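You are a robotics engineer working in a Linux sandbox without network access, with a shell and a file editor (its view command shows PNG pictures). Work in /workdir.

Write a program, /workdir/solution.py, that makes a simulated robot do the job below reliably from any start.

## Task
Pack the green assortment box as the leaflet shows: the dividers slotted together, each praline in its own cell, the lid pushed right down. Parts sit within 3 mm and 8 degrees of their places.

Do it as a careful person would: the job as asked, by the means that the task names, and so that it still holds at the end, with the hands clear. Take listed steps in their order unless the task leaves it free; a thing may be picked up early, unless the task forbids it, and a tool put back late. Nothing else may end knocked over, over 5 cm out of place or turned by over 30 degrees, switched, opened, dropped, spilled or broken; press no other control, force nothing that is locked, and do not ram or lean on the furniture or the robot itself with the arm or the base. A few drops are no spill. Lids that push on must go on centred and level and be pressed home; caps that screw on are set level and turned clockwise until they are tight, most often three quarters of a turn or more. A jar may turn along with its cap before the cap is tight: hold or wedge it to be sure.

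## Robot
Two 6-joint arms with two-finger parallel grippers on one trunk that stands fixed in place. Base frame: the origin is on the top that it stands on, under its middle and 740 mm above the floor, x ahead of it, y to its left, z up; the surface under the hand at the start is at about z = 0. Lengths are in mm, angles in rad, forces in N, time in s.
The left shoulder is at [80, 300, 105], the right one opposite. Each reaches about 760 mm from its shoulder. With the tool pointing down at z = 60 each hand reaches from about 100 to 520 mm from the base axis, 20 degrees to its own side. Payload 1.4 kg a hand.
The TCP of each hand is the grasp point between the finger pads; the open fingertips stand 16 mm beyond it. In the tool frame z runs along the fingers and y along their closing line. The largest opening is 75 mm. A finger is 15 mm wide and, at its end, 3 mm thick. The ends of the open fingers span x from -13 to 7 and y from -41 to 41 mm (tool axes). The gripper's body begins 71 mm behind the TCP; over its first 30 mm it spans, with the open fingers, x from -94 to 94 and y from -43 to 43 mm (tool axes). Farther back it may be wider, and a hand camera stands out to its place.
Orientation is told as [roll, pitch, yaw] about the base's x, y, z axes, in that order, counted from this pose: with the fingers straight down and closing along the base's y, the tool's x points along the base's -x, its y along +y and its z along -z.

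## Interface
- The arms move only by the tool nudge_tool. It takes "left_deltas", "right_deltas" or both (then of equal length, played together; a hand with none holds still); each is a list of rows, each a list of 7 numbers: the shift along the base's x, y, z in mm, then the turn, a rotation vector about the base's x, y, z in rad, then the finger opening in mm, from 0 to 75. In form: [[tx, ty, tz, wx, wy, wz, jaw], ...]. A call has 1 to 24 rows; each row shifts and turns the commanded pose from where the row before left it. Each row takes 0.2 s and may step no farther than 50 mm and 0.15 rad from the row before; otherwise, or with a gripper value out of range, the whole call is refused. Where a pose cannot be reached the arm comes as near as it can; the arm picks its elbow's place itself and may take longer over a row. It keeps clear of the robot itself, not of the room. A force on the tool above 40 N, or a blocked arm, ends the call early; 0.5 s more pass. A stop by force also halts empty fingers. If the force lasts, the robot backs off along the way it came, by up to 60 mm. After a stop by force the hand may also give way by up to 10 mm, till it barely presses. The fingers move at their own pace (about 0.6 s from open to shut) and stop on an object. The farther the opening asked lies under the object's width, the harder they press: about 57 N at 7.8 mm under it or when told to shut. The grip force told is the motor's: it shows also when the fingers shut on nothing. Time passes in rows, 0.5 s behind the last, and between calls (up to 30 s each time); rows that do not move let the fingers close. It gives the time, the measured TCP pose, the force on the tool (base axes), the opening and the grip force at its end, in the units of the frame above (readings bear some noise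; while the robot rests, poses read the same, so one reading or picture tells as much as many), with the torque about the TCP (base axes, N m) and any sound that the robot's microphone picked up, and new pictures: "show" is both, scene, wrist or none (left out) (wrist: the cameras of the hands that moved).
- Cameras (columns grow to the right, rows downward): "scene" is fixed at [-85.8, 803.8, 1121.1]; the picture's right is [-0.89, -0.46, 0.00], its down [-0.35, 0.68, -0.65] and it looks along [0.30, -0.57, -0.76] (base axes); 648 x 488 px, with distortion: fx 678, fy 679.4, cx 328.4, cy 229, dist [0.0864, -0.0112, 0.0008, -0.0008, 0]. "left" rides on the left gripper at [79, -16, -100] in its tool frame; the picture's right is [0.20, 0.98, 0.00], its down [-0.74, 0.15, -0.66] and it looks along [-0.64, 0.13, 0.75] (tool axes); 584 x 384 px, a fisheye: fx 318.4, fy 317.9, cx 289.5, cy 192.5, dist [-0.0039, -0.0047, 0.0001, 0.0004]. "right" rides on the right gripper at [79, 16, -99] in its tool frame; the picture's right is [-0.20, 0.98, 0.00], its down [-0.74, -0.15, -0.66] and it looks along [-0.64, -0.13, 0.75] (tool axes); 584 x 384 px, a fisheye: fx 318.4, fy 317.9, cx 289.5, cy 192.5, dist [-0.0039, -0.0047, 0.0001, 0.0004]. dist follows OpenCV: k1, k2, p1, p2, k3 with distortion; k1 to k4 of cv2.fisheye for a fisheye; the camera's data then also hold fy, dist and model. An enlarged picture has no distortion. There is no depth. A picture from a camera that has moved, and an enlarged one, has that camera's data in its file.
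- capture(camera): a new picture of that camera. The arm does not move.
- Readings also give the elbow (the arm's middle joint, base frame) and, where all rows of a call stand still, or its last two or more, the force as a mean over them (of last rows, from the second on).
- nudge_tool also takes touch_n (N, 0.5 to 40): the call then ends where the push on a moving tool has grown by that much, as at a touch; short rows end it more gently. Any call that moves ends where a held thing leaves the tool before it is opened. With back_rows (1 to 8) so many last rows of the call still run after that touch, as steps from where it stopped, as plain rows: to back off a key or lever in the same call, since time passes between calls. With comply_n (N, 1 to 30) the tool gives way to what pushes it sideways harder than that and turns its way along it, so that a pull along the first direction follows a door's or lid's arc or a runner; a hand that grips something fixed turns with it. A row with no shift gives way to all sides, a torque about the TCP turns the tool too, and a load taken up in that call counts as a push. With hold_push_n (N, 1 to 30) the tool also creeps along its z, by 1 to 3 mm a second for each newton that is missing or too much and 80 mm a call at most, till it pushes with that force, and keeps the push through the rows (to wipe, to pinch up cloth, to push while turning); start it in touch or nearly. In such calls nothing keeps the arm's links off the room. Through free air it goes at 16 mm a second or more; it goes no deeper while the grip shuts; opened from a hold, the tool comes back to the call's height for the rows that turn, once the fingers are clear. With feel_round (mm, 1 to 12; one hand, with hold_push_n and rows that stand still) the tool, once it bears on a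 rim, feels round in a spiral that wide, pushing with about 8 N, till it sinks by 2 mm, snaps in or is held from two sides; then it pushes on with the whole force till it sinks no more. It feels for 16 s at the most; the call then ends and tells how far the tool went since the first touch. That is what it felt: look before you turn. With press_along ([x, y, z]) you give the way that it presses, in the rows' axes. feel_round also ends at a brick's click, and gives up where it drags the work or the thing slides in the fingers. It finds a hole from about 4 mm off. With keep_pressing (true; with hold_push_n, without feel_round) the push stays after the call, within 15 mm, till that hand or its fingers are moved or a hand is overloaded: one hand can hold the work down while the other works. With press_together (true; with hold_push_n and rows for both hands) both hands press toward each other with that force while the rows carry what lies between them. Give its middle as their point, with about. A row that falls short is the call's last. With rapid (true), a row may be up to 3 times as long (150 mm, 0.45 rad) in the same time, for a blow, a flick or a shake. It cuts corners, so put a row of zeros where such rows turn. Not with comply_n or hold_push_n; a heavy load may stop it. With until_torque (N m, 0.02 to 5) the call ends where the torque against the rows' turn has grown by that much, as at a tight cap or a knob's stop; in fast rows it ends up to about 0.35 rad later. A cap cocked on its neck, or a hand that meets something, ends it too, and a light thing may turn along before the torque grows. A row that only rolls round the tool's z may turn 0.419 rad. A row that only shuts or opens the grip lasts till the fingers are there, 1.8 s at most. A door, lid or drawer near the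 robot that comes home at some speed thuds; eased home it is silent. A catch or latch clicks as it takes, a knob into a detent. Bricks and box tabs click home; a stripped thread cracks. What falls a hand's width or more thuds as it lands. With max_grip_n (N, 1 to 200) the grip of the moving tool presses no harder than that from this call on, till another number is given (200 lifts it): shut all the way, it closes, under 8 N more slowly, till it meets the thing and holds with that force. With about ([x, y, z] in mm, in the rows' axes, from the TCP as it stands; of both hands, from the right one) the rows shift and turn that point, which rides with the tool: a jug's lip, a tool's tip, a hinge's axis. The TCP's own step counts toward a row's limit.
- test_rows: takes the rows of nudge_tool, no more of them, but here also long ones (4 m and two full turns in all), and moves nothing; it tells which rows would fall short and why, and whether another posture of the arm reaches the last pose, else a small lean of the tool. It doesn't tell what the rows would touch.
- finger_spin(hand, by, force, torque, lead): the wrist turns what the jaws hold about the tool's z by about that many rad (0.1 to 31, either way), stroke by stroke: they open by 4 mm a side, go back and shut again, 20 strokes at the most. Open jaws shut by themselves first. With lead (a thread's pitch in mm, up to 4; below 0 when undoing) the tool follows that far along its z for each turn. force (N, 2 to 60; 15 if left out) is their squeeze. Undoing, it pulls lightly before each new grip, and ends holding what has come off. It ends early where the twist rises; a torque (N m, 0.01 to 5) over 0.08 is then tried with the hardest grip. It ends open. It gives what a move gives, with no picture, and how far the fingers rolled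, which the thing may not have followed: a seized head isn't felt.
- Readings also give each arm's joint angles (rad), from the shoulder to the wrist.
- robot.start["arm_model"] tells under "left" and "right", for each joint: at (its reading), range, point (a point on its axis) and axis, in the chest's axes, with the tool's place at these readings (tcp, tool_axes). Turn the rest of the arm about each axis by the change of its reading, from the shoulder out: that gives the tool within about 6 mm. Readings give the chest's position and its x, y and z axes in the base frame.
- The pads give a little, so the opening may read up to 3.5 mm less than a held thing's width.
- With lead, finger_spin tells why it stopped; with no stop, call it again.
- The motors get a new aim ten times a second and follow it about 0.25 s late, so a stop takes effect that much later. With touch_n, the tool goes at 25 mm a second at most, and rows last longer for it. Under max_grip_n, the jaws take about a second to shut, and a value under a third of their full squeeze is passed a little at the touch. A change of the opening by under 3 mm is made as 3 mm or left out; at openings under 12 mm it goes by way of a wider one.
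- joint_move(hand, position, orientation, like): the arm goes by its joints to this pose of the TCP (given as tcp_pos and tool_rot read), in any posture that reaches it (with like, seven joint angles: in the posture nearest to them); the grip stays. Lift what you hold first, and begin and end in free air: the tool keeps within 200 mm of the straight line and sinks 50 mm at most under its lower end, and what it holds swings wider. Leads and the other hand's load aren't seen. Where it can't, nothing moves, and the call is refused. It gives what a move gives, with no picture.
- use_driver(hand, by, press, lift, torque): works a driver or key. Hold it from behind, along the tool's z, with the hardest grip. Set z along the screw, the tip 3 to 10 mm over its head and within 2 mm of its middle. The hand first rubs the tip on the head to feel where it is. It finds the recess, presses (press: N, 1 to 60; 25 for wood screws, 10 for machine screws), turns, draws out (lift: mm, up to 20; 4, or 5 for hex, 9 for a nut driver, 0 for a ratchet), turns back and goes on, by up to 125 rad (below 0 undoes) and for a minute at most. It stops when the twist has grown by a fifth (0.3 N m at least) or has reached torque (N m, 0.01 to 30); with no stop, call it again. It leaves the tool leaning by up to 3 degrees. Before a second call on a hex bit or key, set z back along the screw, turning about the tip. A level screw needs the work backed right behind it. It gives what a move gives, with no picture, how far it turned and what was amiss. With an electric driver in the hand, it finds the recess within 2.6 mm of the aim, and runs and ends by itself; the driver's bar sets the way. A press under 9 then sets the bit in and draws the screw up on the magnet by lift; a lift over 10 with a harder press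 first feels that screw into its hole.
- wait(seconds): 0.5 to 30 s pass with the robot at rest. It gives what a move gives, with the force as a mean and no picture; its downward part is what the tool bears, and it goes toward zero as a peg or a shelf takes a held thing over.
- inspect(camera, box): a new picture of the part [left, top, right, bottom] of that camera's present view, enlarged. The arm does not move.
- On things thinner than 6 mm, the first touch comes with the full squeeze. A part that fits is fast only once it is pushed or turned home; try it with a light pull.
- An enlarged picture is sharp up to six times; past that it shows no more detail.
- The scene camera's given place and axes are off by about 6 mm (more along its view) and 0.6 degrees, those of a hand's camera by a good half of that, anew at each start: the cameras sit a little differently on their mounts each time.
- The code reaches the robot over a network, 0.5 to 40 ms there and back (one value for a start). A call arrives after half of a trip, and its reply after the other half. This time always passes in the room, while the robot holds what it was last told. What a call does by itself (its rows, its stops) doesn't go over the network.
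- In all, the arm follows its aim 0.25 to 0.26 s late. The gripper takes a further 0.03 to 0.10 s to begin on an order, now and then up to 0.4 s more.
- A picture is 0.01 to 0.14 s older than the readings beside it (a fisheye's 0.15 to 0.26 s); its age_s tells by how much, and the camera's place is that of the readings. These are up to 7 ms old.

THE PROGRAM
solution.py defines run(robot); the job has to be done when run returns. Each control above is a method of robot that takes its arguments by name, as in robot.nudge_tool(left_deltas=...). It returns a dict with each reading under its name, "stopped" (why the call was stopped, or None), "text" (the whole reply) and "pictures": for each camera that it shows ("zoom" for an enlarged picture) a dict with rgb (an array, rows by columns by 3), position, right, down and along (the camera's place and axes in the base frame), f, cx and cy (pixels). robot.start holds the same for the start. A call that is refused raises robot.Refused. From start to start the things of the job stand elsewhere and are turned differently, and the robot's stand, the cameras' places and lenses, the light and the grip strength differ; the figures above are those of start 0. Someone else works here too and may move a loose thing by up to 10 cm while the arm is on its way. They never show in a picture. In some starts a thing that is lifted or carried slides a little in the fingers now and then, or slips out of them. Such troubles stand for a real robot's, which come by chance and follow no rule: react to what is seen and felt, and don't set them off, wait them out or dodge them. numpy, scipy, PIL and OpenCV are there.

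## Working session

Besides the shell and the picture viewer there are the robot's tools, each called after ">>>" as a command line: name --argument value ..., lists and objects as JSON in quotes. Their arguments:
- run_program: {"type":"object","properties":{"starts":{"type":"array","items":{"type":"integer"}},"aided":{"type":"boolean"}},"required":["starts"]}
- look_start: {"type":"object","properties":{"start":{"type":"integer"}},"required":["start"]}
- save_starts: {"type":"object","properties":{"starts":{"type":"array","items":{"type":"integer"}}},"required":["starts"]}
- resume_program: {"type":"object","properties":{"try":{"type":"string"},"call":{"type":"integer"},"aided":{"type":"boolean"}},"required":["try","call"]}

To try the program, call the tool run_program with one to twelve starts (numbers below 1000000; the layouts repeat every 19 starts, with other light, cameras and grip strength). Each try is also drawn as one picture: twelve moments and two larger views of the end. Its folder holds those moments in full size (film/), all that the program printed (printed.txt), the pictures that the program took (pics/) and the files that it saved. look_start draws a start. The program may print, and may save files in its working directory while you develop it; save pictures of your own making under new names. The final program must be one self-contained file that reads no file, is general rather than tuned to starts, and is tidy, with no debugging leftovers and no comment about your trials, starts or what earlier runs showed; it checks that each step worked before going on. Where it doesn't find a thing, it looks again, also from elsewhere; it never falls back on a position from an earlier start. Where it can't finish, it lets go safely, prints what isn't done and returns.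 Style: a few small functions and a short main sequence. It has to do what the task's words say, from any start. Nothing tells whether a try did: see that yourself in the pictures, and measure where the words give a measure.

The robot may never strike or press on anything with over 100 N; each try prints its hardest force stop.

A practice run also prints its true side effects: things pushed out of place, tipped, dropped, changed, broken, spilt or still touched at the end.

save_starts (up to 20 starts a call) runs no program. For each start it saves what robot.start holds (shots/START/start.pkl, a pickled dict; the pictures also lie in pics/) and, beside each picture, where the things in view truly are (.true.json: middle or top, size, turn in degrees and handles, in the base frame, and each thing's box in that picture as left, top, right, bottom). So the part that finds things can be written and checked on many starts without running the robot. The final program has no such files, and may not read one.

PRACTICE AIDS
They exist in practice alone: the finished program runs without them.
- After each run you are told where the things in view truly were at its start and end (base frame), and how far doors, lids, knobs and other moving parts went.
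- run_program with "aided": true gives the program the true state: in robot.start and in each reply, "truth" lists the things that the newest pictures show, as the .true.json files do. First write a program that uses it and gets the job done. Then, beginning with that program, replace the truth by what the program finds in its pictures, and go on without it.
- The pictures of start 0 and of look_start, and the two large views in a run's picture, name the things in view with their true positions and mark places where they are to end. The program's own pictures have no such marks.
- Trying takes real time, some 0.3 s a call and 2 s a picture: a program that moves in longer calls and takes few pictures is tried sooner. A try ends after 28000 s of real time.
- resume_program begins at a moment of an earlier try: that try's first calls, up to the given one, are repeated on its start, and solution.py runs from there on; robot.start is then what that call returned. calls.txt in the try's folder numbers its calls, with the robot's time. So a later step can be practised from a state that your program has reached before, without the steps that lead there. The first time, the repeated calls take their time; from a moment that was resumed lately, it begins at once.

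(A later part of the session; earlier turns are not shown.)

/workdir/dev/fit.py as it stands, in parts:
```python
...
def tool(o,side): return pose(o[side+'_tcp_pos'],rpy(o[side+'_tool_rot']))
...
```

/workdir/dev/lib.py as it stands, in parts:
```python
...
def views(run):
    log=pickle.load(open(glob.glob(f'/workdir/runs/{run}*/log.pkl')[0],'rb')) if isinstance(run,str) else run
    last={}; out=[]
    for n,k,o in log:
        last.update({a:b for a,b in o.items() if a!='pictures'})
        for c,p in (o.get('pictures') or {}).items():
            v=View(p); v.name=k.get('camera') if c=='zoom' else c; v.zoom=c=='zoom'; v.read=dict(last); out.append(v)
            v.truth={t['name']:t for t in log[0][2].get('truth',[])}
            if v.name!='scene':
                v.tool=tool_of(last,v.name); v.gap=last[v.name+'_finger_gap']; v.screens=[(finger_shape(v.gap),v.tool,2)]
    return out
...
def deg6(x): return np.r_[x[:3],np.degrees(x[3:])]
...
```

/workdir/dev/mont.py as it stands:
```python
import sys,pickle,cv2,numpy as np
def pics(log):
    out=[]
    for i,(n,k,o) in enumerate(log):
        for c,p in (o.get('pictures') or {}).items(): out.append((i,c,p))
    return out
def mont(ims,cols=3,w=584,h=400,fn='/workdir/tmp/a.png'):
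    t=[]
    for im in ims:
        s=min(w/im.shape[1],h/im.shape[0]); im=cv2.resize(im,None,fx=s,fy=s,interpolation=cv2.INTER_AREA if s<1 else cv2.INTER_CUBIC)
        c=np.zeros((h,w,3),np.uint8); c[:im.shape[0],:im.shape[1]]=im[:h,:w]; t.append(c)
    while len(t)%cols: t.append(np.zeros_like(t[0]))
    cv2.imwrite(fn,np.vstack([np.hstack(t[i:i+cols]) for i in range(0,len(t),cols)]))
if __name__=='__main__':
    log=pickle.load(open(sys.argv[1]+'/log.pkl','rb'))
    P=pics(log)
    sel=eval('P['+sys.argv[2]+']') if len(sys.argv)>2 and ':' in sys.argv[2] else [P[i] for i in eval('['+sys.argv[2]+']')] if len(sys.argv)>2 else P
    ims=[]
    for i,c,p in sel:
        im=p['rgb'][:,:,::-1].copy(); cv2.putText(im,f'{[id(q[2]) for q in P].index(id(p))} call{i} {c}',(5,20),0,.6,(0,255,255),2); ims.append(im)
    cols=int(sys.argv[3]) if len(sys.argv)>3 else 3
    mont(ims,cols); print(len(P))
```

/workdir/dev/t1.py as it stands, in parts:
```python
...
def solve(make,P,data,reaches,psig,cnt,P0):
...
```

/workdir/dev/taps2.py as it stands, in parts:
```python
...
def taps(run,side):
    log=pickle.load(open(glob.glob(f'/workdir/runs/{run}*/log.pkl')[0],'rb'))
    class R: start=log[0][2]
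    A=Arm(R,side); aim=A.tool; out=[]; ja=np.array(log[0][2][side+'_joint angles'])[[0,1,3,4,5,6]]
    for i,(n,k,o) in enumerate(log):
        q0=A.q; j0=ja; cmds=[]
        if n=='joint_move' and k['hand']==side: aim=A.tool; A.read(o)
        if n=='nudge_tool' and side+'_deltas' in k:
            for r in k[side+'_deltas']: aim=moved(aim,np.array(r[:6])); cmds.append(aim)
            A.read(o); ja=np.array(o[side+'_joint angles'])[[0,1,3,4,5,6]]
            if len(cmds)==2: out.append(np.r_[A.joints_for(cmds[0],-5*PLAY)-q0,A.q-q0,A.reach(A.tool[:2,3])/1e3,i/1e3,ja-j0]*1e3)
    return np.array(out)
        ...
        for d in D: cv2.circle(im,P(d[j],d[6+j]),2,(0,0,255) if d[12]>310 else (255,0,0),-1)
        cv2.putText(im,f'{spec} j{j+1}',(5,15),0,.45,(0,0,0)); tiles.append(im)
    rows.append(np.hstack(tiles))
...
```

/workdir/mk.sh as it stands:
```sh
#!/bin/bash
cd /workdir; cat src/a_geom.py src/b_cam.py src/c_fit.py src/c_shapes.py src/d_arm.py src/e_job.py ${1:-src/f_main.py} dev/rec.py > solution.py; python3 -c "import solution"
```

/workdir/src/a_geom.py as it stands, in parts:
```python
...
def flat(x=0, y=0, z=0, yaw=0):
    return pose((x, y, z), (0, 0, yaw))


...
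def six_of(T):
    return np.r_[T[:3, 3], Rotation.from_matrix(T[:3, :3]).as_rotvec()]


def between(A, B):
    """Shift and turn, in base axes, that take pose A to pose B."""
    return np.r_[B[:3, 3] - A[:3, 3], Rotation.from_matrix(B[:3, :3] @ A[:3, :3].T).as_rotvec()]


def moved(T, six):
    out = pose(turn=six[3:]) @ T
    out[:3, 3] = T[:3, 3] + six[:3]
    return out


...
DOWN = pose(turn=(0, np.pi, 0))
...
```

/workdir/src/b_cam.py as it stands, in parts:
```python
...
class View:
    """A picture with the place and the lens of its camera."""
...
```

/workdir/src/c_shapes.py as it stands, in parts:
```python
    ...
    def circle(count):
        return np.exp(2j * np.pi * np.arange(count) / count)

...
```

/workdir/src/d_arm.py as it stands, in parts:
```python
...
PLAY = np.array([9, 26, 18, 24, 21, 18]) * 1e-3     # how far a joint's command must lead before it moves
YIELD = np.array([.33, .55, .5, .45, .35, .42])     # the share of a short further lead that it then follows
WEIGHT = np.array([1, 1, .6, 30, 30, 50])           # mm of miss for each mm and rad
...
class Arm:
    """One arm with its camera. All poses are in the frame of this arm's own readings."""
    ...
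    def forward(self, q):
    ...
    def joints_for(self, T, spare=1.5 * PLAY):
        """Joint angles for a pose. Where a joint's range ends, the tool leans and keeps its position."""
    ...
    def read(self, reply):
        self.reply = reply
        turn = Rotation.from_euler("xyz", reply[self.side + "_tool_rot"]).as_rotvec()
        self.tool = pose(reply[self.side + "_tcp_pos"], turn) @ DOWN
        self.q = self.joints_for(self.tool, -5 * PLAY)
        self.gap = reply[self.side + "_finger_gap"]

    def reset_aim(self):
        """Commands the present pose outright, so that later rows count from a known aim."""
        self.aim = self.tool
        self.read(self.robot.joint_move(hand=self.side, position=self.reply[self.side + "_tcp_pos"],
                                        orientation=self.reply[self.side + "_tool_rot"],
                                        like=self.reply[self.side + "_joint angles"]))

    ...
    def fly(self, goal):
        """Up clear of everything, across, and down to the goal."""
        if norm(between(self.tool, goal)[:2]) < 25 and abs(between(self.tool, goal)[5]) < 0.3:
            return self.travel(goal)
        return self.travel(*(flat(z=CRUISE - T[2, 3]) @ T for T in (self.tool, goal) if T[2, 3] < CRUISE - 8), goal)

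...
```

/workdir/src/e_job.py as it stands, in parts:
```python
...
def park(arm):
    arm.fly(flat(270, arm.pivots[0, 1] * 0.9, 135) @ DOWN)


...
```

View /workdir/tmp/a.png

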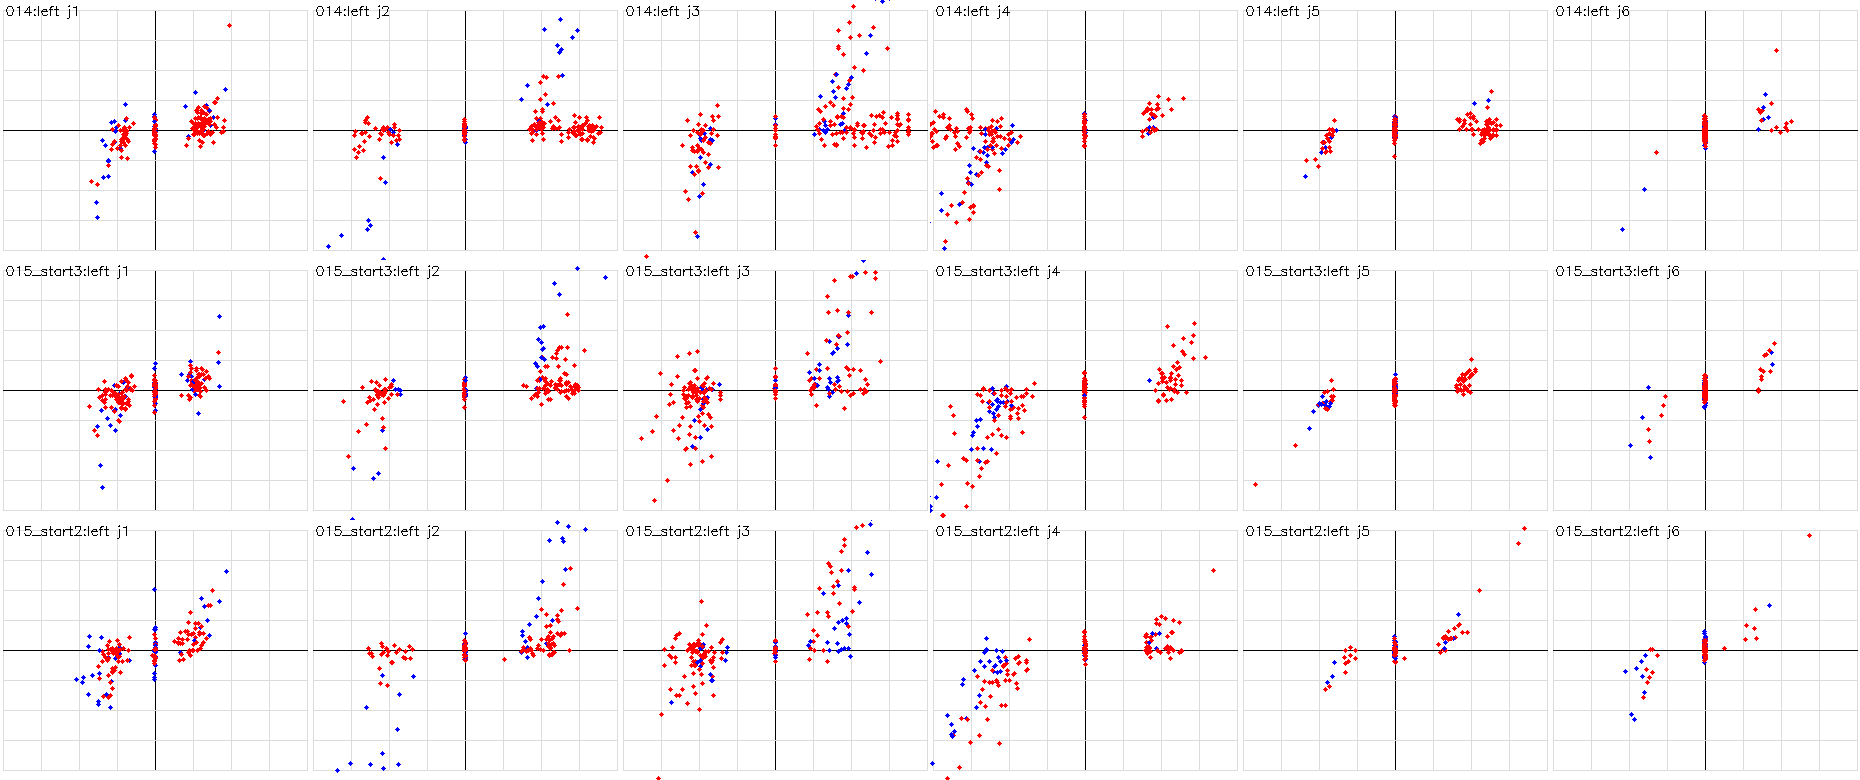

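```bash
cd /workdir && cat > dev/an5.py <<'E'
exec(open('/workdir/dev/lib.py').read())
run=glob.glob(f'/workdir/runs/{sys.argv[1]}*/')[0]; log=pickle.load(open(run+'log.pkl','rb')); side='left'
class R: start=log[0][2]
A=Arm(R,side); J=[0,1,3,4,5,6]; a,b=int(sys.argv[2]),int(sys.argv[3]); prev=None
for i,(n,k,o) in enumerate(log):
    if side+'_tcp_pos' in o:
        A.read(o); ja=np.array(o[side+'_joint angles'])[J]
        if a<=i<=b: print(i,n,'t',o['time'],'q',(A.q*1e3).round(1),'ja-q',((ja-A.q)*1e3).round(1),'fk-read',between(A.tool,A.forward(ja)[0])[:3].round(1))
    if n in('inspect','capture') and k['camera']==side and a<=i<=b:
        v=View(list(o['pictures'].values())[0]); print(i,n,'cam - last reading',(v.eye-(A.tool@A.mount)[:3,3]).round(2),[x for x in o if x not in('pictures','truth')], list(o['pictures'].values())[0].get('age_s'))
E
python3 dev/an5.py 015_start3 256 283
```

```text
256 inspect cam - last reading [-0.3   0.61  0.02] ['stopped', 'text', '1.69 times; it has an f, cx and cy of its own'] 0.25
258 nudge_tool t 259.7 q [ 843.8  383.6 1631.  1165.4 1532.7 1179.7] ja-q [-0.8  0.4  1.  -1.4 -1.7  0.3] fk-read [ 0.  -0.1 -0.3]
259 nudge_tool t 260.6 q [ 842.7  382.2 1632.9 1153.6 1531.2 1180. ] ja-q [-1.7  1.8 -0.9  0.4 -0.2 -0. ] fk-read [ 0.5  0.2 -0.3]
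260 nudge_tool t 262.0 q [ 842.5  385.4 1682.6 1109.2 1531.5 1179.5] ja-q [-1.5  0.6  1.4 -1.2 -0.5  0.5] fk-read [ 0.3  0.3 -0.5]
261 nudge_tool t 262.9 q [ 843.6  384.5 1683.3 1101.6 1534.8 1180. ] ja-q [-0.6 -0.5 -1.3  1.4  1.2  0. ] fk-read [0.4 0.2 0.4]
262 nudge_tool t 263.9 q [ 842.   384.8 1683.3 1101.3 1534.8 1179.3] ja-q [-1.   1.2 -1.3  1.7 -0.8  0.7] fk-read [ 0.1  0.1 -0. ]
263 nudge_tool t 264.8 q [ 842.5  388.6 1675.2 1107.7 1534.6 1180.8] ja-q [ 0.5  0.4  0.8 -0.7 -0.6 -0.8] fk-read [-0.3 -0.1 -0.3]
264 nudge_tool t 265.7 q [ 841.8  388.9 1674.8 1107.9 1534.7 1178.1] ja-q [-0.8  0.1  1.2 -0.9 -0.7 -2.1] fk-read [ 0.   0.3 -0.3]
265 nudge_tool t 266.7 q [ 842.6  388.9 1674.5 1108.3 1534.6 1178.9] ja-q [-1.6  0.1  1.5 -1.3 -0.6 -0.9] fk-read [ 0.3  0.4 -0.4]
266 nudge_tool t 267.6 q [ 844.3  388.4 1674.3 1106.3 1535.7 1178.7] ja-q [-1.3  0.6 -0.3 -1.3 -1.7 -0.7] fk-read [ 0.4 -0.2 -0.1]
267 nudge_tool t 268.6 q [ 843.5  388.6 1674.1 1109.  1534.7 1177.8] ja-q [-0.5  0.4 -0.1 -1.  -0.7  0.2] fk-read [ 0.2 -0.2 -0.1]
268 nudge_tool t 269.5 q [ 841.5  391.7 1672.5 1105.7 1534.  1175.8] ja-q [-0.5  1.3 -0.5  1.3  0.   0.2] fk-read [-0.   0.3 -0.3]
269 nudge_tool t 270.4 q [ 843.7  391.  1672.5 1107.8 1535.6 1178. ] ja-q [-0.7 -0.  -0.5  0.2  0.4 -2. ] fk-read [0.3 0.2 0.1]
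270 nudge_tool t 271.4 q [ 843.   391.7 1671.8 1108.3 1534.7 1177.3] ja-q [-0.  -0.7  0.2 -0.3 -0.7  0.7] fk-read [-0.  -0.1  0.2]
271 inspect cam - last reading [-0.46  0.22  0.17] ['stopped', 'text', '1.53 times; it has an f, cx and cy of its own'] 0.231
273 nudge_tool t 272.9 q [ 843.1  390.8 1672.5 1107.6 1536.5 1177.4] ja-q [-0.1  0.2 -0.5  0.4 -0.5  0.6] fk-read [ 0.  -0.1  0.1]
274 nudge_tool t 273.9 q [ 840.2  392.3 1671.1 1109.7 1536.3 1178.5] ja-q [ 0.8  0.7  0.9  0.3 -0.3 -0.5] fk-read [-0.5  0.1 -0.4]
275 nudge_tool t 274.8 q [ 839.2  393.2 1668.2 1111.8 1536.4 1177.5] ja-q [ 0.8 -0.2  1.8 -1.8  1.6  0.5] fk-read [-0.1  0.1 -0.4]
276 inspect cam - last reading [-0.49  0.3   0.08] ['stopped', 'text', '1.53 times; it has an f, cx and cy of its own'] 0.259
278 nudge_tool t 276.3 q [ 838.6  391.6 1670.4 1109.3 1535.6 1177.9] ja-q [ 1.4  1.4 -0.4  0.7  2.4  0.1] fk-read [-0.2  0.1 -0.4]
279 nudge_tool t 277.2 q [ 839.3  392.  1670.  1110.5 1538.2 1177.6] ja-q [ 0.7 -1.   0.  -0.5 -0.2  0.4] fk-read [-0.1 -0.3  0.3]
280 nudge_tool t 278.2 q [ 838.4  390.9 1671.  1109.5 1537.8 1178.7] ja-q [-0.4  2.1 -1.   0.5  0.2 -2.7] fk-read [ 0.1  0.2 -0.4]
281 nudge_tool t 279.3 q [ 838.2  391.1 1670.7 1109.6 1537.8 1178.5] ja-q [-0.2  1.9 -0.7  0.4  0.2 -0.5] fk-read [ 0.1  0.1 -0.4]
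282 inspect cam - last reading [-0.35  0.21  0.22] ['stopped', 'text', '1.53 times; it has an f, cx and cy of its own'] 0.24
```

```bash
cd /workdir && cat > dev/an6.py <<'E'
exec(open('/workdir/dev/lib.py').read())
from mont import pics
def looks_of(run,side):
    run=glob.glob(f'/workdir/runs/{run}*/')[0]; log=pickle.load(open(run+'log.pkl','rb')); _,F=pickle.load(open(run+'fits.pkl','rb')); P=pics(log[1:])
    class R: start=log[0][2]
    A=Arm(R,side); Q={}; hist=[]
    for i,(n,k,o) in enumerate(log):
        if n=='nudge_tool' and side+'_deltas' in k: A.read(o); hist.append(A.q)
        Q[i]=(A.q,A.tool,len(hist))
    B=[(P[f[4][0][0]][0]+1,inv(f[2])@f[4][0][1],f[3]) for f in F if f[0]==692 and len(f[4])==1]
    out=[]
    for (c,C,q),(c2,W,q2) in zip(B,B[1:]):
        if c2==c+1 and log[c][1]['camera']==side and log[c2][1]['camera']!=side: out.append((c,C,W,*Q[c]))
    return A,out,np.array(hist)
def play(h,b):
    s=np.zeros(6); out=[s]
    for d in np.diff(h,axis=0): s=np.clip(s+d,-b,b); out.append(s)
    return np.array(out)
if __name__=='__main__':
  for run in sys.argv[1:]:
    A,L,h=looks_of(run,'left'); S=play(h,.002)/.002
    for a,b in zip(L,L[1:]):
        if norm(six_of(a[2]@inv(b[2]))[:3])>.35 or norm(between(a[4],b[4])[:3])>15: continue
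        true=A.mount@inv(a[1])@b[1]@inv(A.mount); e=between(b[4],a[4]@true); J=A.forward(b[3])[1]
        print(b[0],'dread',between(a[4],b[4])[:3].round(1),'err',deg6(e).round(2),'eq',(np.linalg.solve(J,e)*1e3).round(1),'dS',(S[b[5]-1]-S[a[5]-1]).round(1))
E
python3 dev/an6.py 015_start3 015_start2
```

```text
68 dread [ 2.4 -0.9  2.3] err [ 0.4  -0.05  0.19 -0.05 -0.04  0.08] eq [-0.9 -0.2 -0.7 -0.3  0.   0.5] dS [ 0.2  0.  -0.5  1.2  1.   0. ]
149 dread [ 1.2  2.6 -2.4] err [-0.62 -0.49 -0.28 -0.02 -0.12 -0.07] eq [ 2.6 -1.2  2.6 -3.   1.4  1.4] dS [-1.6  0.3  0.   0.  -0.5 -2. ]
161 dread [-2.2  2.7 -1.1] err [ 0.33 -0.53  0.25 -0.01 -0.07 -0.06] eq [ 0.6  1.5 -3.6  1.2  0.8 -0.4] dS [ 0.3  0.3  2.   1.4 -0.4  0.7]
189 dread [-1.9 -1.4  1.9] err [ 0.47  0.13  0.05  0.05 -0.04  0.07] eq [-0.8  0.7 -1.5  0.9  1.   0.5] dS [-0.1 -0.6  2.  -1.1 -1.7  1.5]
220 dread [ 0.2  0.8 -8.3] err [-0.51 -0.4   0.23  0.02 -0.03  0.12] eq [ 1.8 -0.8  0.1  0.5  0.5  3.8] dS [-2.  -0.1  1.9  0.  -0.3 -1. ]
276 dread [1.4 0.8 0.3] err [-0.49 -0.28  0.04 -0.01 -0.04 -0.1 ] eq [ 1.8 -0.7  0.7 -0.6  0.3  0.1] dS [-1.4  0.   0.   0.4  0.4  0.1]
282 dread [0.4 0.4 0. ] err [ 0.64  0.32 -0.17  0.04  0.08  0.05] eq [-2.2  2.1 -2.1  1.5 -0.5 -1.4] dS [ 0.  -1.   1.2 -1.1 -0.1  0.5]
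323 dread [-0.8 -1.2 -3.8] err [0.13 0.55 0.29 0.04 0.05 0.13] eq [-1.5 -0.9  0.2  1.8 -0.2  0.7] dS [ 0.3 -0.8  0.   0.  -0.1  0.4]
193 dread [ 0.  -2.5  2.7] err [ 0.04 -0.08 -0.22 -0.06  0.02 -0.08] eq [-0.3  0.2  0.8 -1.6 -0.8 -1.8] dS [-0.2 -0.4  0.   0.2 -1.3  2. ]
294 dread [-0.8 -2.1  1.3] err [ 0.27  0.21  0.34  0.02  0.   -0.01] eq [-0.9 -0.3 -1.   1.6  0.2 -1. ] dS [ 0.9  1.  -0.2  1.2  1.   0.1]
306 dread [ 0.6 -0.2 -0.1] err [-0.34 -0.43  0.01 -0.17 -0.01 -0.07] eq [ 0.9 -1.3  1.9 -3.2 -1.2 -0.4] dS [-0.5 -0.3  0.5 -1.2 -0.   0.6]
321 dread [-0.2 -0.1 -9.4] err [-0.43  0.09 -0.09  0.09 -0.02  0.04] eq [ 1.4 -0.   0.3  1.   1.   2.2] dS [ 0.   1.   0.   0.  -1.  -0.6]
327 dread [-0.1 -0.1 -9.7] err [-0.36  0.25 -0.02 -0.07  0.04 -0.1 ] eq [ 0.1 -1.6  2.6 -1.6 -1.1 -1.7] dS [-0.1 -1.3  0.   0.  -0.3  0.6]
```

```bash
cd /workdir && cp src/d_arm.py dev/d_arm_old.py && cat > dev/m_settle.py <<'E'


def settle_v(self, goal, within, V):
    """variant"""
    n=0; worst=0; e0=between(self.tool, goal)
    B=V['B']
    target = self.joints_for(goal)
    for _ in range(12):
        start, jacobian = self.q, self.forward(self.q)[1] * WEIGHT[:, None]
        if norm(jacobian @ (target - start)) < within: break
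        wish = (target - start) * (abs(target - start) * norm(jacobian, axis=0) > within / 3)
        if V.get('ls'):
            keep=abs(wish)>0
            wish=np.zeros(6); wish[keep]=np.linalg.lstsq(jacobian[:,keep],jacobian@(target-start),rcond=None)[0]
        which = (wish > 0).astype(int), np.arange(6)
        mid=(B[1]-B[0])/2*V['mid']
        Y=YIELD*V['y']
        tap = np.where(wish==0,mid,np.sign(wish) * (B[which] + np.minimum(0.8 * abs(wish) / Y, 2 * PLAY)))
        rest=start+mid+np.clip(wish, -PLAY, PLAY) / 2
        self.play([start + tap]*V['hold']+[rest]); n+=1
        short = (0.8 * wish - (self.q - start)) * np.sign(wish) / Y
        B[which] = np.clip(B[which] + np.clip(V['g'] * short, -0.2 * PLAY, 0.2 * PLAY), 0.6 * PLAY, V['top'] * PLAY)
        e=between(self.tool, goal); worst=max(worst,norm(e[:2])-0*norm(e0[:2])) if n>1 else 0
    return n,worst,norm(between(self.tool, goal)*WEIGHT)


def run(robot):
    B0=np.array([[15,38,36,33,29,25],[15,36,22,33,29,25]])*1e-3
    for side,y in (('left',20),('right',-20)):
        A=Arm(robot,side); A.reset_aim()
        Vs=dict(old=dict(B=1.3*np.array([PLAY,PLAY]),mid=0,y=1,hold=1,g=.4,top=np.array([2.6,1.9,1.9,1.9,1.9,1.9])),
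                new=dict(B=B0.copy(),mid=1,y=1,hold=1,g=.4,top=3),
                hold=dict(B=B0*.82,mid=1,y=1.9,hold=2,g=.5,top=3),
                hold3=dict(B=B0*.78,mid=1,y=2.2,hold=4,g=.5,top=3))
        base=flat(285,y,70,0.3)@DOWN; A.fly(base); rng=np.random.default_rng(0); res={k:[] for k in Vs}
        for it in range(12):
            for k,V in Vs.items():
                d=np.r_[rng.normal(0,1.3,3),rng.normal(0,.005,3)]
                if it%2: d[2]-=4*np.sign(A.tool[2,3]-70)
                goal=moved(A.tool,d+0.2*between(A.tool,base))
                res[k].append(settle_v(A,goal,0.6,V))
        for k,r in res.items(): r=np.array(r); print(side,k,'n',r[:,0].astype(int),'mean %.1f'%r[2:,0].mean(),'worst',r[:,1].max().round(1),r[:,1].mean().round(2),(Vs[k]['B']*1e3).round().ravel())
        park(A)
E
./mk.sh dev/m_settle.py
```

```text
(no output)
```

>>> run_program --starts '[3,11]' --aided true

```text
start 3: the program ran to its end; ended at 783 s after 668 calls; force stops 0; side effects: none; picture: runs/016_start3/film.png
truly, at the start (base frame, mm): assortment box middle [278.0, -2.0, 11.0], turned -70.0 degrees; long divider middle [283.0, 239.0, 14.0], turned -73.0 degrees; short divider middle [206.0, 217.0, 14.0], turned -73.0 degrees; short divider middle [245.0, 228.0, 14.0], turned -73.0 degrees; dark praline middle [333.0, -239.0, 16.0], turned -68.0 degrees; white praline middle [273.0, -173.0, 16.0], turned -136.0 degrees; raspberry praline middle [327.0, -299.0, 16.0], turned -51.0 degrees; pistachio praline middle [261.0, -293.0, 16.0], turned -102.0 degrees; orange praline middle [339.0, -180.0, 16.0], turned -85.0 degrees; violet praline middle [268.0, -233.0, 16.0], turned -119.0 degrees; assortment box lid middle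 [342.0, 257.0, 35.0], turned -73.0 degrees; praline tray middle [300.0, -236.0, 4.0], turned -96.0 degrees; divider rack middle [278.0, 238.0, 5.0], turned -73.0 degrees; leaflet middle [524.0, -21.0, 133.0], turned -90.0 degrees; roof rack middle [141.0, -270.0, -182.0], turned -90.0 degrees
truly, at the end (base frame, mm): assortment box middle [278.0, -2.0, 11.0], turned -70.0 degrees; long divider middle [283.0, 239.0, 14.0], turned -73.0 degrees; short divider middle [206.0, 217.0, 14.0], turned -73.0 degrees; short divider middle [245.0, 228.0, 14.0], turned -73.0 degrees; dark praline middle [333.0, -239.0, 16.0], turned -68.0 degrees; white praline middle [273.0, -173.0, 16.0], turned -136.0 degrees; raspberry praline middle [327.0, -299.0, 16.0], turned -51.0 degrees; pistachio praline middle [261.0, -293.0, 16.0], turned -102.0 degrees; orange praline middle [339.0, -180.0, 16.0], turned -85.0 degrees; violet praline middle [268.0, -233.0, 16.0], turned -119.0 degrees; assortment box lid middle [342.0, 257.0, 35.0], turned -73.0 degrees; divider rack middle [278.0, 238.0, 5.0], turned -73.0 degrees; praline tray middle [300.0, -236.0, 4.0], turned -96.0 degrees; roof rack middle [141.0, -270.0, -182.0], turned -90.0 degrees; leaflet middle [524.0, -21.0, 133.0], turned -90.0 degrees
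left old n [ 5  5  6  4 12 12 12  4  1  8 10  2] mean 7.1 worst 1.9 1.13 [18. 39. 34. 31. 31. 19. 13. 38. 14. 43. 33. 19.]
left new n [ 7  5  4 12  3  4  3  2  7  1  2 10] mean 4.8 worst 2.0 1.06 [12. 42. 43. 30. 32. 19. 13. 34. 25. 36. 34. 18.]
left hold n [10  6  6 12  9  6 12 11 12  7  5  3] mean 8.3 worst 4.7 2.42 [10. 28. 29. 17. 23. 17. 14. 26. 11. 33. 29. 18.]
left hold3 n [ 2 11 10 12 12  9  6  2  5  5  7  3] mean 7.1 worst 3.3 1.75 [13. 37. 25. 23. 21. 14. 10. 29. 12. 25. 22. 16.]
right old n [12  5  2 12  9  4  8  2 10  5  9 10] mean 7.1 worst 3.1 1.39 [22. 45. 34. 25. 26. 18. 13. 44. 11. 37. 29. 16.]
right new n [ 8  6  3 11 10  2  2  9  4  5  6  7] mean 5.9 worst 5.1 1.85 [22. 47. 36. 24. 24. 27. 16. 48. 17. 33. 29. 20.]
right hold n [12  5 12  5  5  2  5  6  7 10 12 12] mean 7.6 worst 2.8 1.63 [10. 36. 31. 23. 21. 15.  5. 33. 13. 29. 22. 11.]
right hold3 n [ 3 12  1  3  6 12 12  3 12  6 10  4] mean 6.9 worst 4.3 1.78 [12. 38. 26. 23. 19. 15.  6. 29. 17. 22. 22. 11.]

start 11: the program ran to its end; ended at 592 s after 487 calls; force stops 0; side effects: none; picture: runs/016_start11/film.png
truly, at the start (base frame, mm): assortment box middle [239.0, -3.0, 11.0], turned -72.0 degrees; long divider middle [311.0, 245.0, 14.0], turned -90.0 degrees; short divider middle [231.0, 245.0, 14.0], turned -90.0 degrees; short divider middle [271.0, 245.0, 14.0], turned -90.0 degrees; dark praline middle [331.0, -230.0, 16.0], turned -68.0 degrees; white praline middle [271.0, -164.0, 16.0], turned -136.0 degrees; raspberry praline middle [325.0, -289.0, 16.0], turned -51.0 degrees; pistachio praline middle [259.0, -283.0, 16.0], turned -102.0 degrees; orange praline middle [336.0, -170.0, 16.0], turned -85.0 degrees; violet praline middle [265.0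, -223.0, 16.0], turned -119.0 degrees; assortment box lid middle [385.0, 166.0, 33.0], turned -95.0 degrees; divider rack middle [306.0, 245.0, 5.0], turned -90.0 degrees; praline tray middle [298.0, -226.0, 4.0], turned -96.0 degrees; leaflet middle [555.0, 34.0, 133.0], turned -89.0 degrees
truly, at the end (base frame, mm): assortment box middle [239.0, -3.0, 11.0], turned -72.0 degrees; long divider middle [311.0, 245.0, 14.0], turned -90.0 degrees; short divider middle [231.0, 245.0, 14.0], turned -90.0 degrees; short divider middle [271.0, 245.0, 14.0], turned -90.0 degrees; dark praline middle [331.0, -230.0, 16.0], turned -68.0 degrees; white praline middle [271.0, -164.0, 16.0], turned -136.0 degrees; raspberry praline middle [325.0, -289.0, 16.0], turned -51.0 degrees; pistachio praline middle [259.0, -283.0, 16.0], turned -102.0 degrees; orange praline middle [336.0, -170.0, 16.0], turned -85.0 degrees; violet praline middle [265.0, -223.0, 16.0], turned -119.0 degrees; assortment box lid middle [385.0, 166.0, 33.0], turned -95.0 degrees; divider rack middle [306.0, 245.0, 5.0], turned -90.0 degrees; praline tray middle [298.0, -226.0, 4.0], turned -96.0 degrees; leaflet middle [555.0, 34.0, 133.0], turned -89.0 degrees
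left old n [ 6  5  4 10  6  2  5  6  4 12  4  3] mean 5.6 worst 2.9 1.28 [11. 40. 34. 25. 24. 20. 13. 37. 14. 41. 27. 20.]
left new n [4 3 3 2 2 3 2 4 1 6 4 3] mean 3.0 worst 2.2 0.92 [13. 48. 29. 27. 28. 19. 15. 42. 14. 31. 25. 20.]
left hold n [ 3  8  4  9  1  6 12 12  1  5  5  5] mean 6.0 worst 2.6 1.28 [10. 32. 28. 22. 19. 15. 12. 29. 12. 30. 21. 16.]
left hold3 n [ 2  8 12 12  7  3  7  1  1  8  6  3] mean 6.0 worst 2.5 1.23 [11. 31. 24. 19. 18. 12. 13. 27. 12. 25. 20. 17.]
right old n [ 2  1  5  3  2  3  9  4  1 12  4  6] mean 4.9 worst 2.8 1.17 [15. 47. 34. 35. 20. 22. 14. 32. 31. 34. 18. 23.]
right new n [4 7 2 3 6 3 1 4 4 7 6 2] mean 3.8 worst 2.0 0.92 [11. 51. 36. 31. 22. 24. 14. 43. 27. 31. 19. 21.]
right hold n [ 6  3  2  3 12  9  3  5  5  3  2  4] mean 4.8 worst 1.6 0.96 [ 8. 39. 26. 27. 17. 18. 11. 24. 20. 28. 13. 18.]
right hold3 n [ 1 11  3 10  5 11  1  7  5 11  1 12] mean 6.6 worst 2.6 1.23 [10. 39. 23. 23. 17. 16. 11. 29. 18. 27. 15. 19.]
```

```bash
cd /workdir && cat > dev/taps3.py <<'E'
exec(open('/workdir/dev/lib.py').read())
def taps(run,side):
    log=pickle.load(open(glob.glob(f'/workdir/runs/{run}*/log.pkl')[0],'rb'))
    class R: start=log[0][2]
    A=Arm(R,side); aim=A.tool; out=[]; last=np.zeros(6); prev=A.q
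    for i,(n,k,o) in enumerate(log):
        q0=A.q; cmds=[]
        if n=='joint_move' and k['hand']==side: aim=A.tool; A.read(o)
        if n=='nudge_tool' and side+'_deltas' in k:
            for r in k[side+'_deltas']: aim=moved(aim,np.array(r[:6])); cmds.append(aim)
            A.read(o); c=[A.joints_for(T,-5*PLAY) for T in (cmds[0],cmds[-1])]
            if len(cmds)==2: out.append(np.r_[c[0]-q0,A.q-q0,last,prev-q0,c[1]-q0,q0]*1e3)
            prev=c[1]; last=np.clip(last+A.q-q0,-.003,.003)
    return np.array(out)
rows=[]
for spec in sys.argv[1:]:
    D=taps(*spec.split(':')); tiles=[]
    for j in range(4):
        im=np.full((300,460,3),255,np.uint8); P=lambda x,y:(int(230+x*3),int(150-y*9))
        for x in range(-80,81,10): cv2.line(im,P(x,-20),P(x,20),(220,220,220) if x else (0,0,0))
        for y in range(-20,21,5): cv2.line(im,P(-80,y),P(80,y),(220,220,220) if y else (0,0,0))
        for d in D: cv2.circle(im,P(d[j],d[6+j]),2,(0,0,255) if d[12+j]>1 else (255,0,0) if d[12+j]<-1 else (0,170,0),-1)
        cv2.putText(im,f'{spec} j{j+1}',(5,15),0,.45,(0,0,0)); tiles.append(im)
    rows.append(np.hstack(tiles))
cv2.imwrite('/workdir/tmp/a.png',np.vstack(rows))
E
python3 dev/taps3.py 016_start3:left 016_start3:right 016_start11:left
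```

```text
(no output)
```

View /workdir/tmp/a.png

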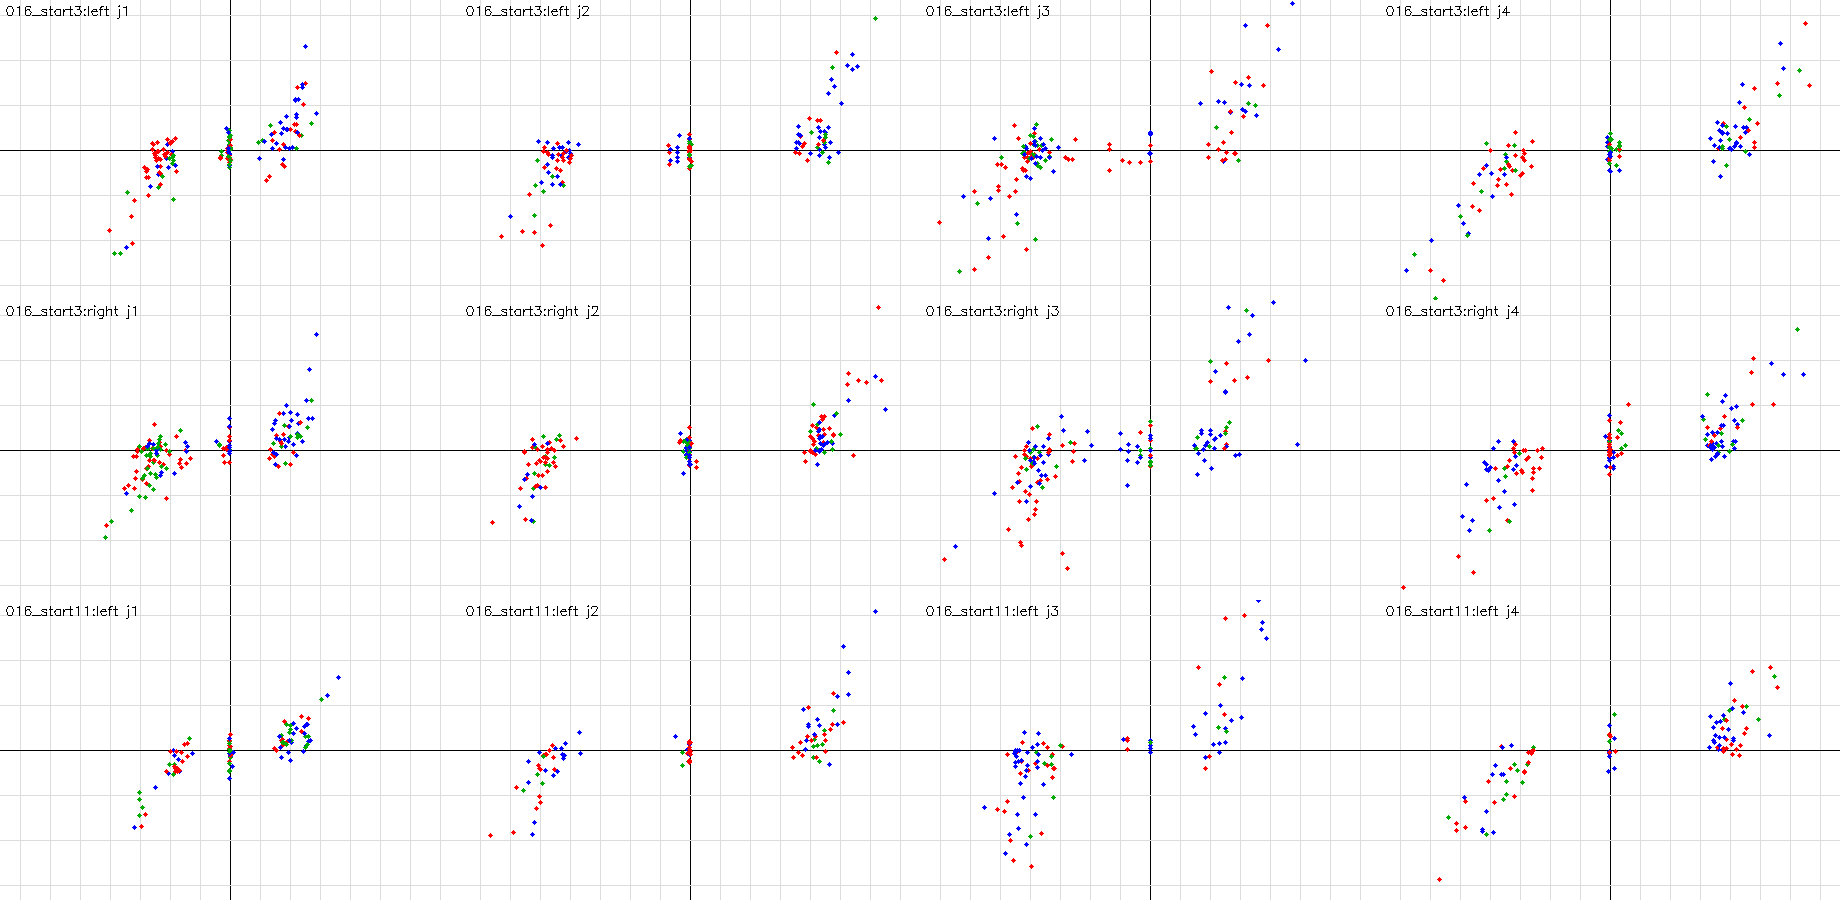

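```bash
cd /workdir && cat > dev/an7.py <<'E'
import sys; sys.argv=['x']; exec(open('/workdir/dev/taps2.py').read().split("if __name__")[0])
for spec in ('016_start3:left','016_start3:right','016_start11:left','016_start11:right'):
    D=taps(*spec.split(':')); out=[]
    for j in range(6):
        m=abs(D[:,j])<13 if j else abs(D[:,j])<4; a,b=D[m,6+j],D[m,14+j]
        out.append('%d: %.2f %.2f c%.2f'%(m.sum(),a.std(),b.std(),np.corrcoef(a,b)[0,1]))
    print(spec,' | '.join(out))
# resting arm
log=pickle.load(open(glob.glob('/workdir/runs/016_start3*/log.pkl')[0],'rb'))
for n,k,o in log[20:28]: print(o['right_tcp_pos'],o['right_tool_rot'],o['right_joint angles'])
E
python3 dev/an7.py
```

```text
016_start3:left 37: 1.10 1.31 c0.77 | 40: 0.93 0.60 c0.21 | 10: 1.33 0.80 c0.28 | 39: 1.01 0.62 c0.06 | 73: 0.84 0.90 c0.22 | 114: 0.98 0.80 c0.25
016_start3:right 24: 1.14 1.25 c0.80 | 46: 1.02 0.46 c0.18 | 25: 1.57 1.09 c0.37 | 52: 1.46 1.50 c0.57 | 99: 0.87 0.49 c-0.06 | 133: 0.93 0.75 c0.25
016_start11:left 26: 1.15 1.41 c0.85 | 27: 0.78 1.15 c0.08 | 9: 0.52 1.13 c0.49 | 15: 1.66 1.09 c0.47 | 59: 0.76 0.66 c0.18 | 78: 0.92 0.62 c0.07
016_start11:right 26: 1.28 1.26 c0.81 | 22: 1.04 0.69 c0.39 | 6: 1.23 0.00 cnan | 26: 1.31 1.16 c0.41 | 55: 0.75 0.59 c0.10 | 82: 0.90 0.57 c0.08
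[400.7, -292.0, 123.1] [0.021, 0.003, -0.004] [0.012, 0.447, 0.0, 1.286, 1.412, 1.55, 0.016]
[400.7, -292.0, 123.1] [0.021, 0.003, -0.004] [0.012, 0.447, 0.0, 1.286, 1.412, 1.55, 0.016]
[400.7, -292.0, 123.1] [0.021, 0.003, -0.004] [0.012, 0.447, 0.0, 1.286, 1.412, 1.55, 0.016]
[400.7, -292.0, 123.1] [0.021, 0.003, -0.004] [0.012, 0.447, 0.0, 1.286, 1.412, 1.55, 0.016]
[400.7, -292.0, 123.1] [0.021, 0.003, -0.004] [0.012, 0.447, 0.0, 1.286, 1.412, 1.55, 0.016]
[400.7, -292.0, 123.1] [0.021, 0.003, -0.004] [0.012, 0.447, 0.0, 1.286, 1.412, 1.55, 0.016]
[400.7, -292.0, 123.1] [0.021, 0.003, -0.004] [0.012, 0.447, 0.0, 1.286, 1.412, 1.55, 0.016]
[400.7, -292.0, 123.1] [0.021, 0.003, -0.004] [0.012, 0.447, 0.0, 1.286, 1.412, 1.55, 0.016]
numpy/lib/_function_base_impl.py:3065: RuntimeWarning: invalid value encountered in divide
  c /= stddev[:, None]
numpy/lib/_function_base_impl.py:3066: RuntimeWarning: invalid value encountered in divide
  c /= stddev[None, :]
```

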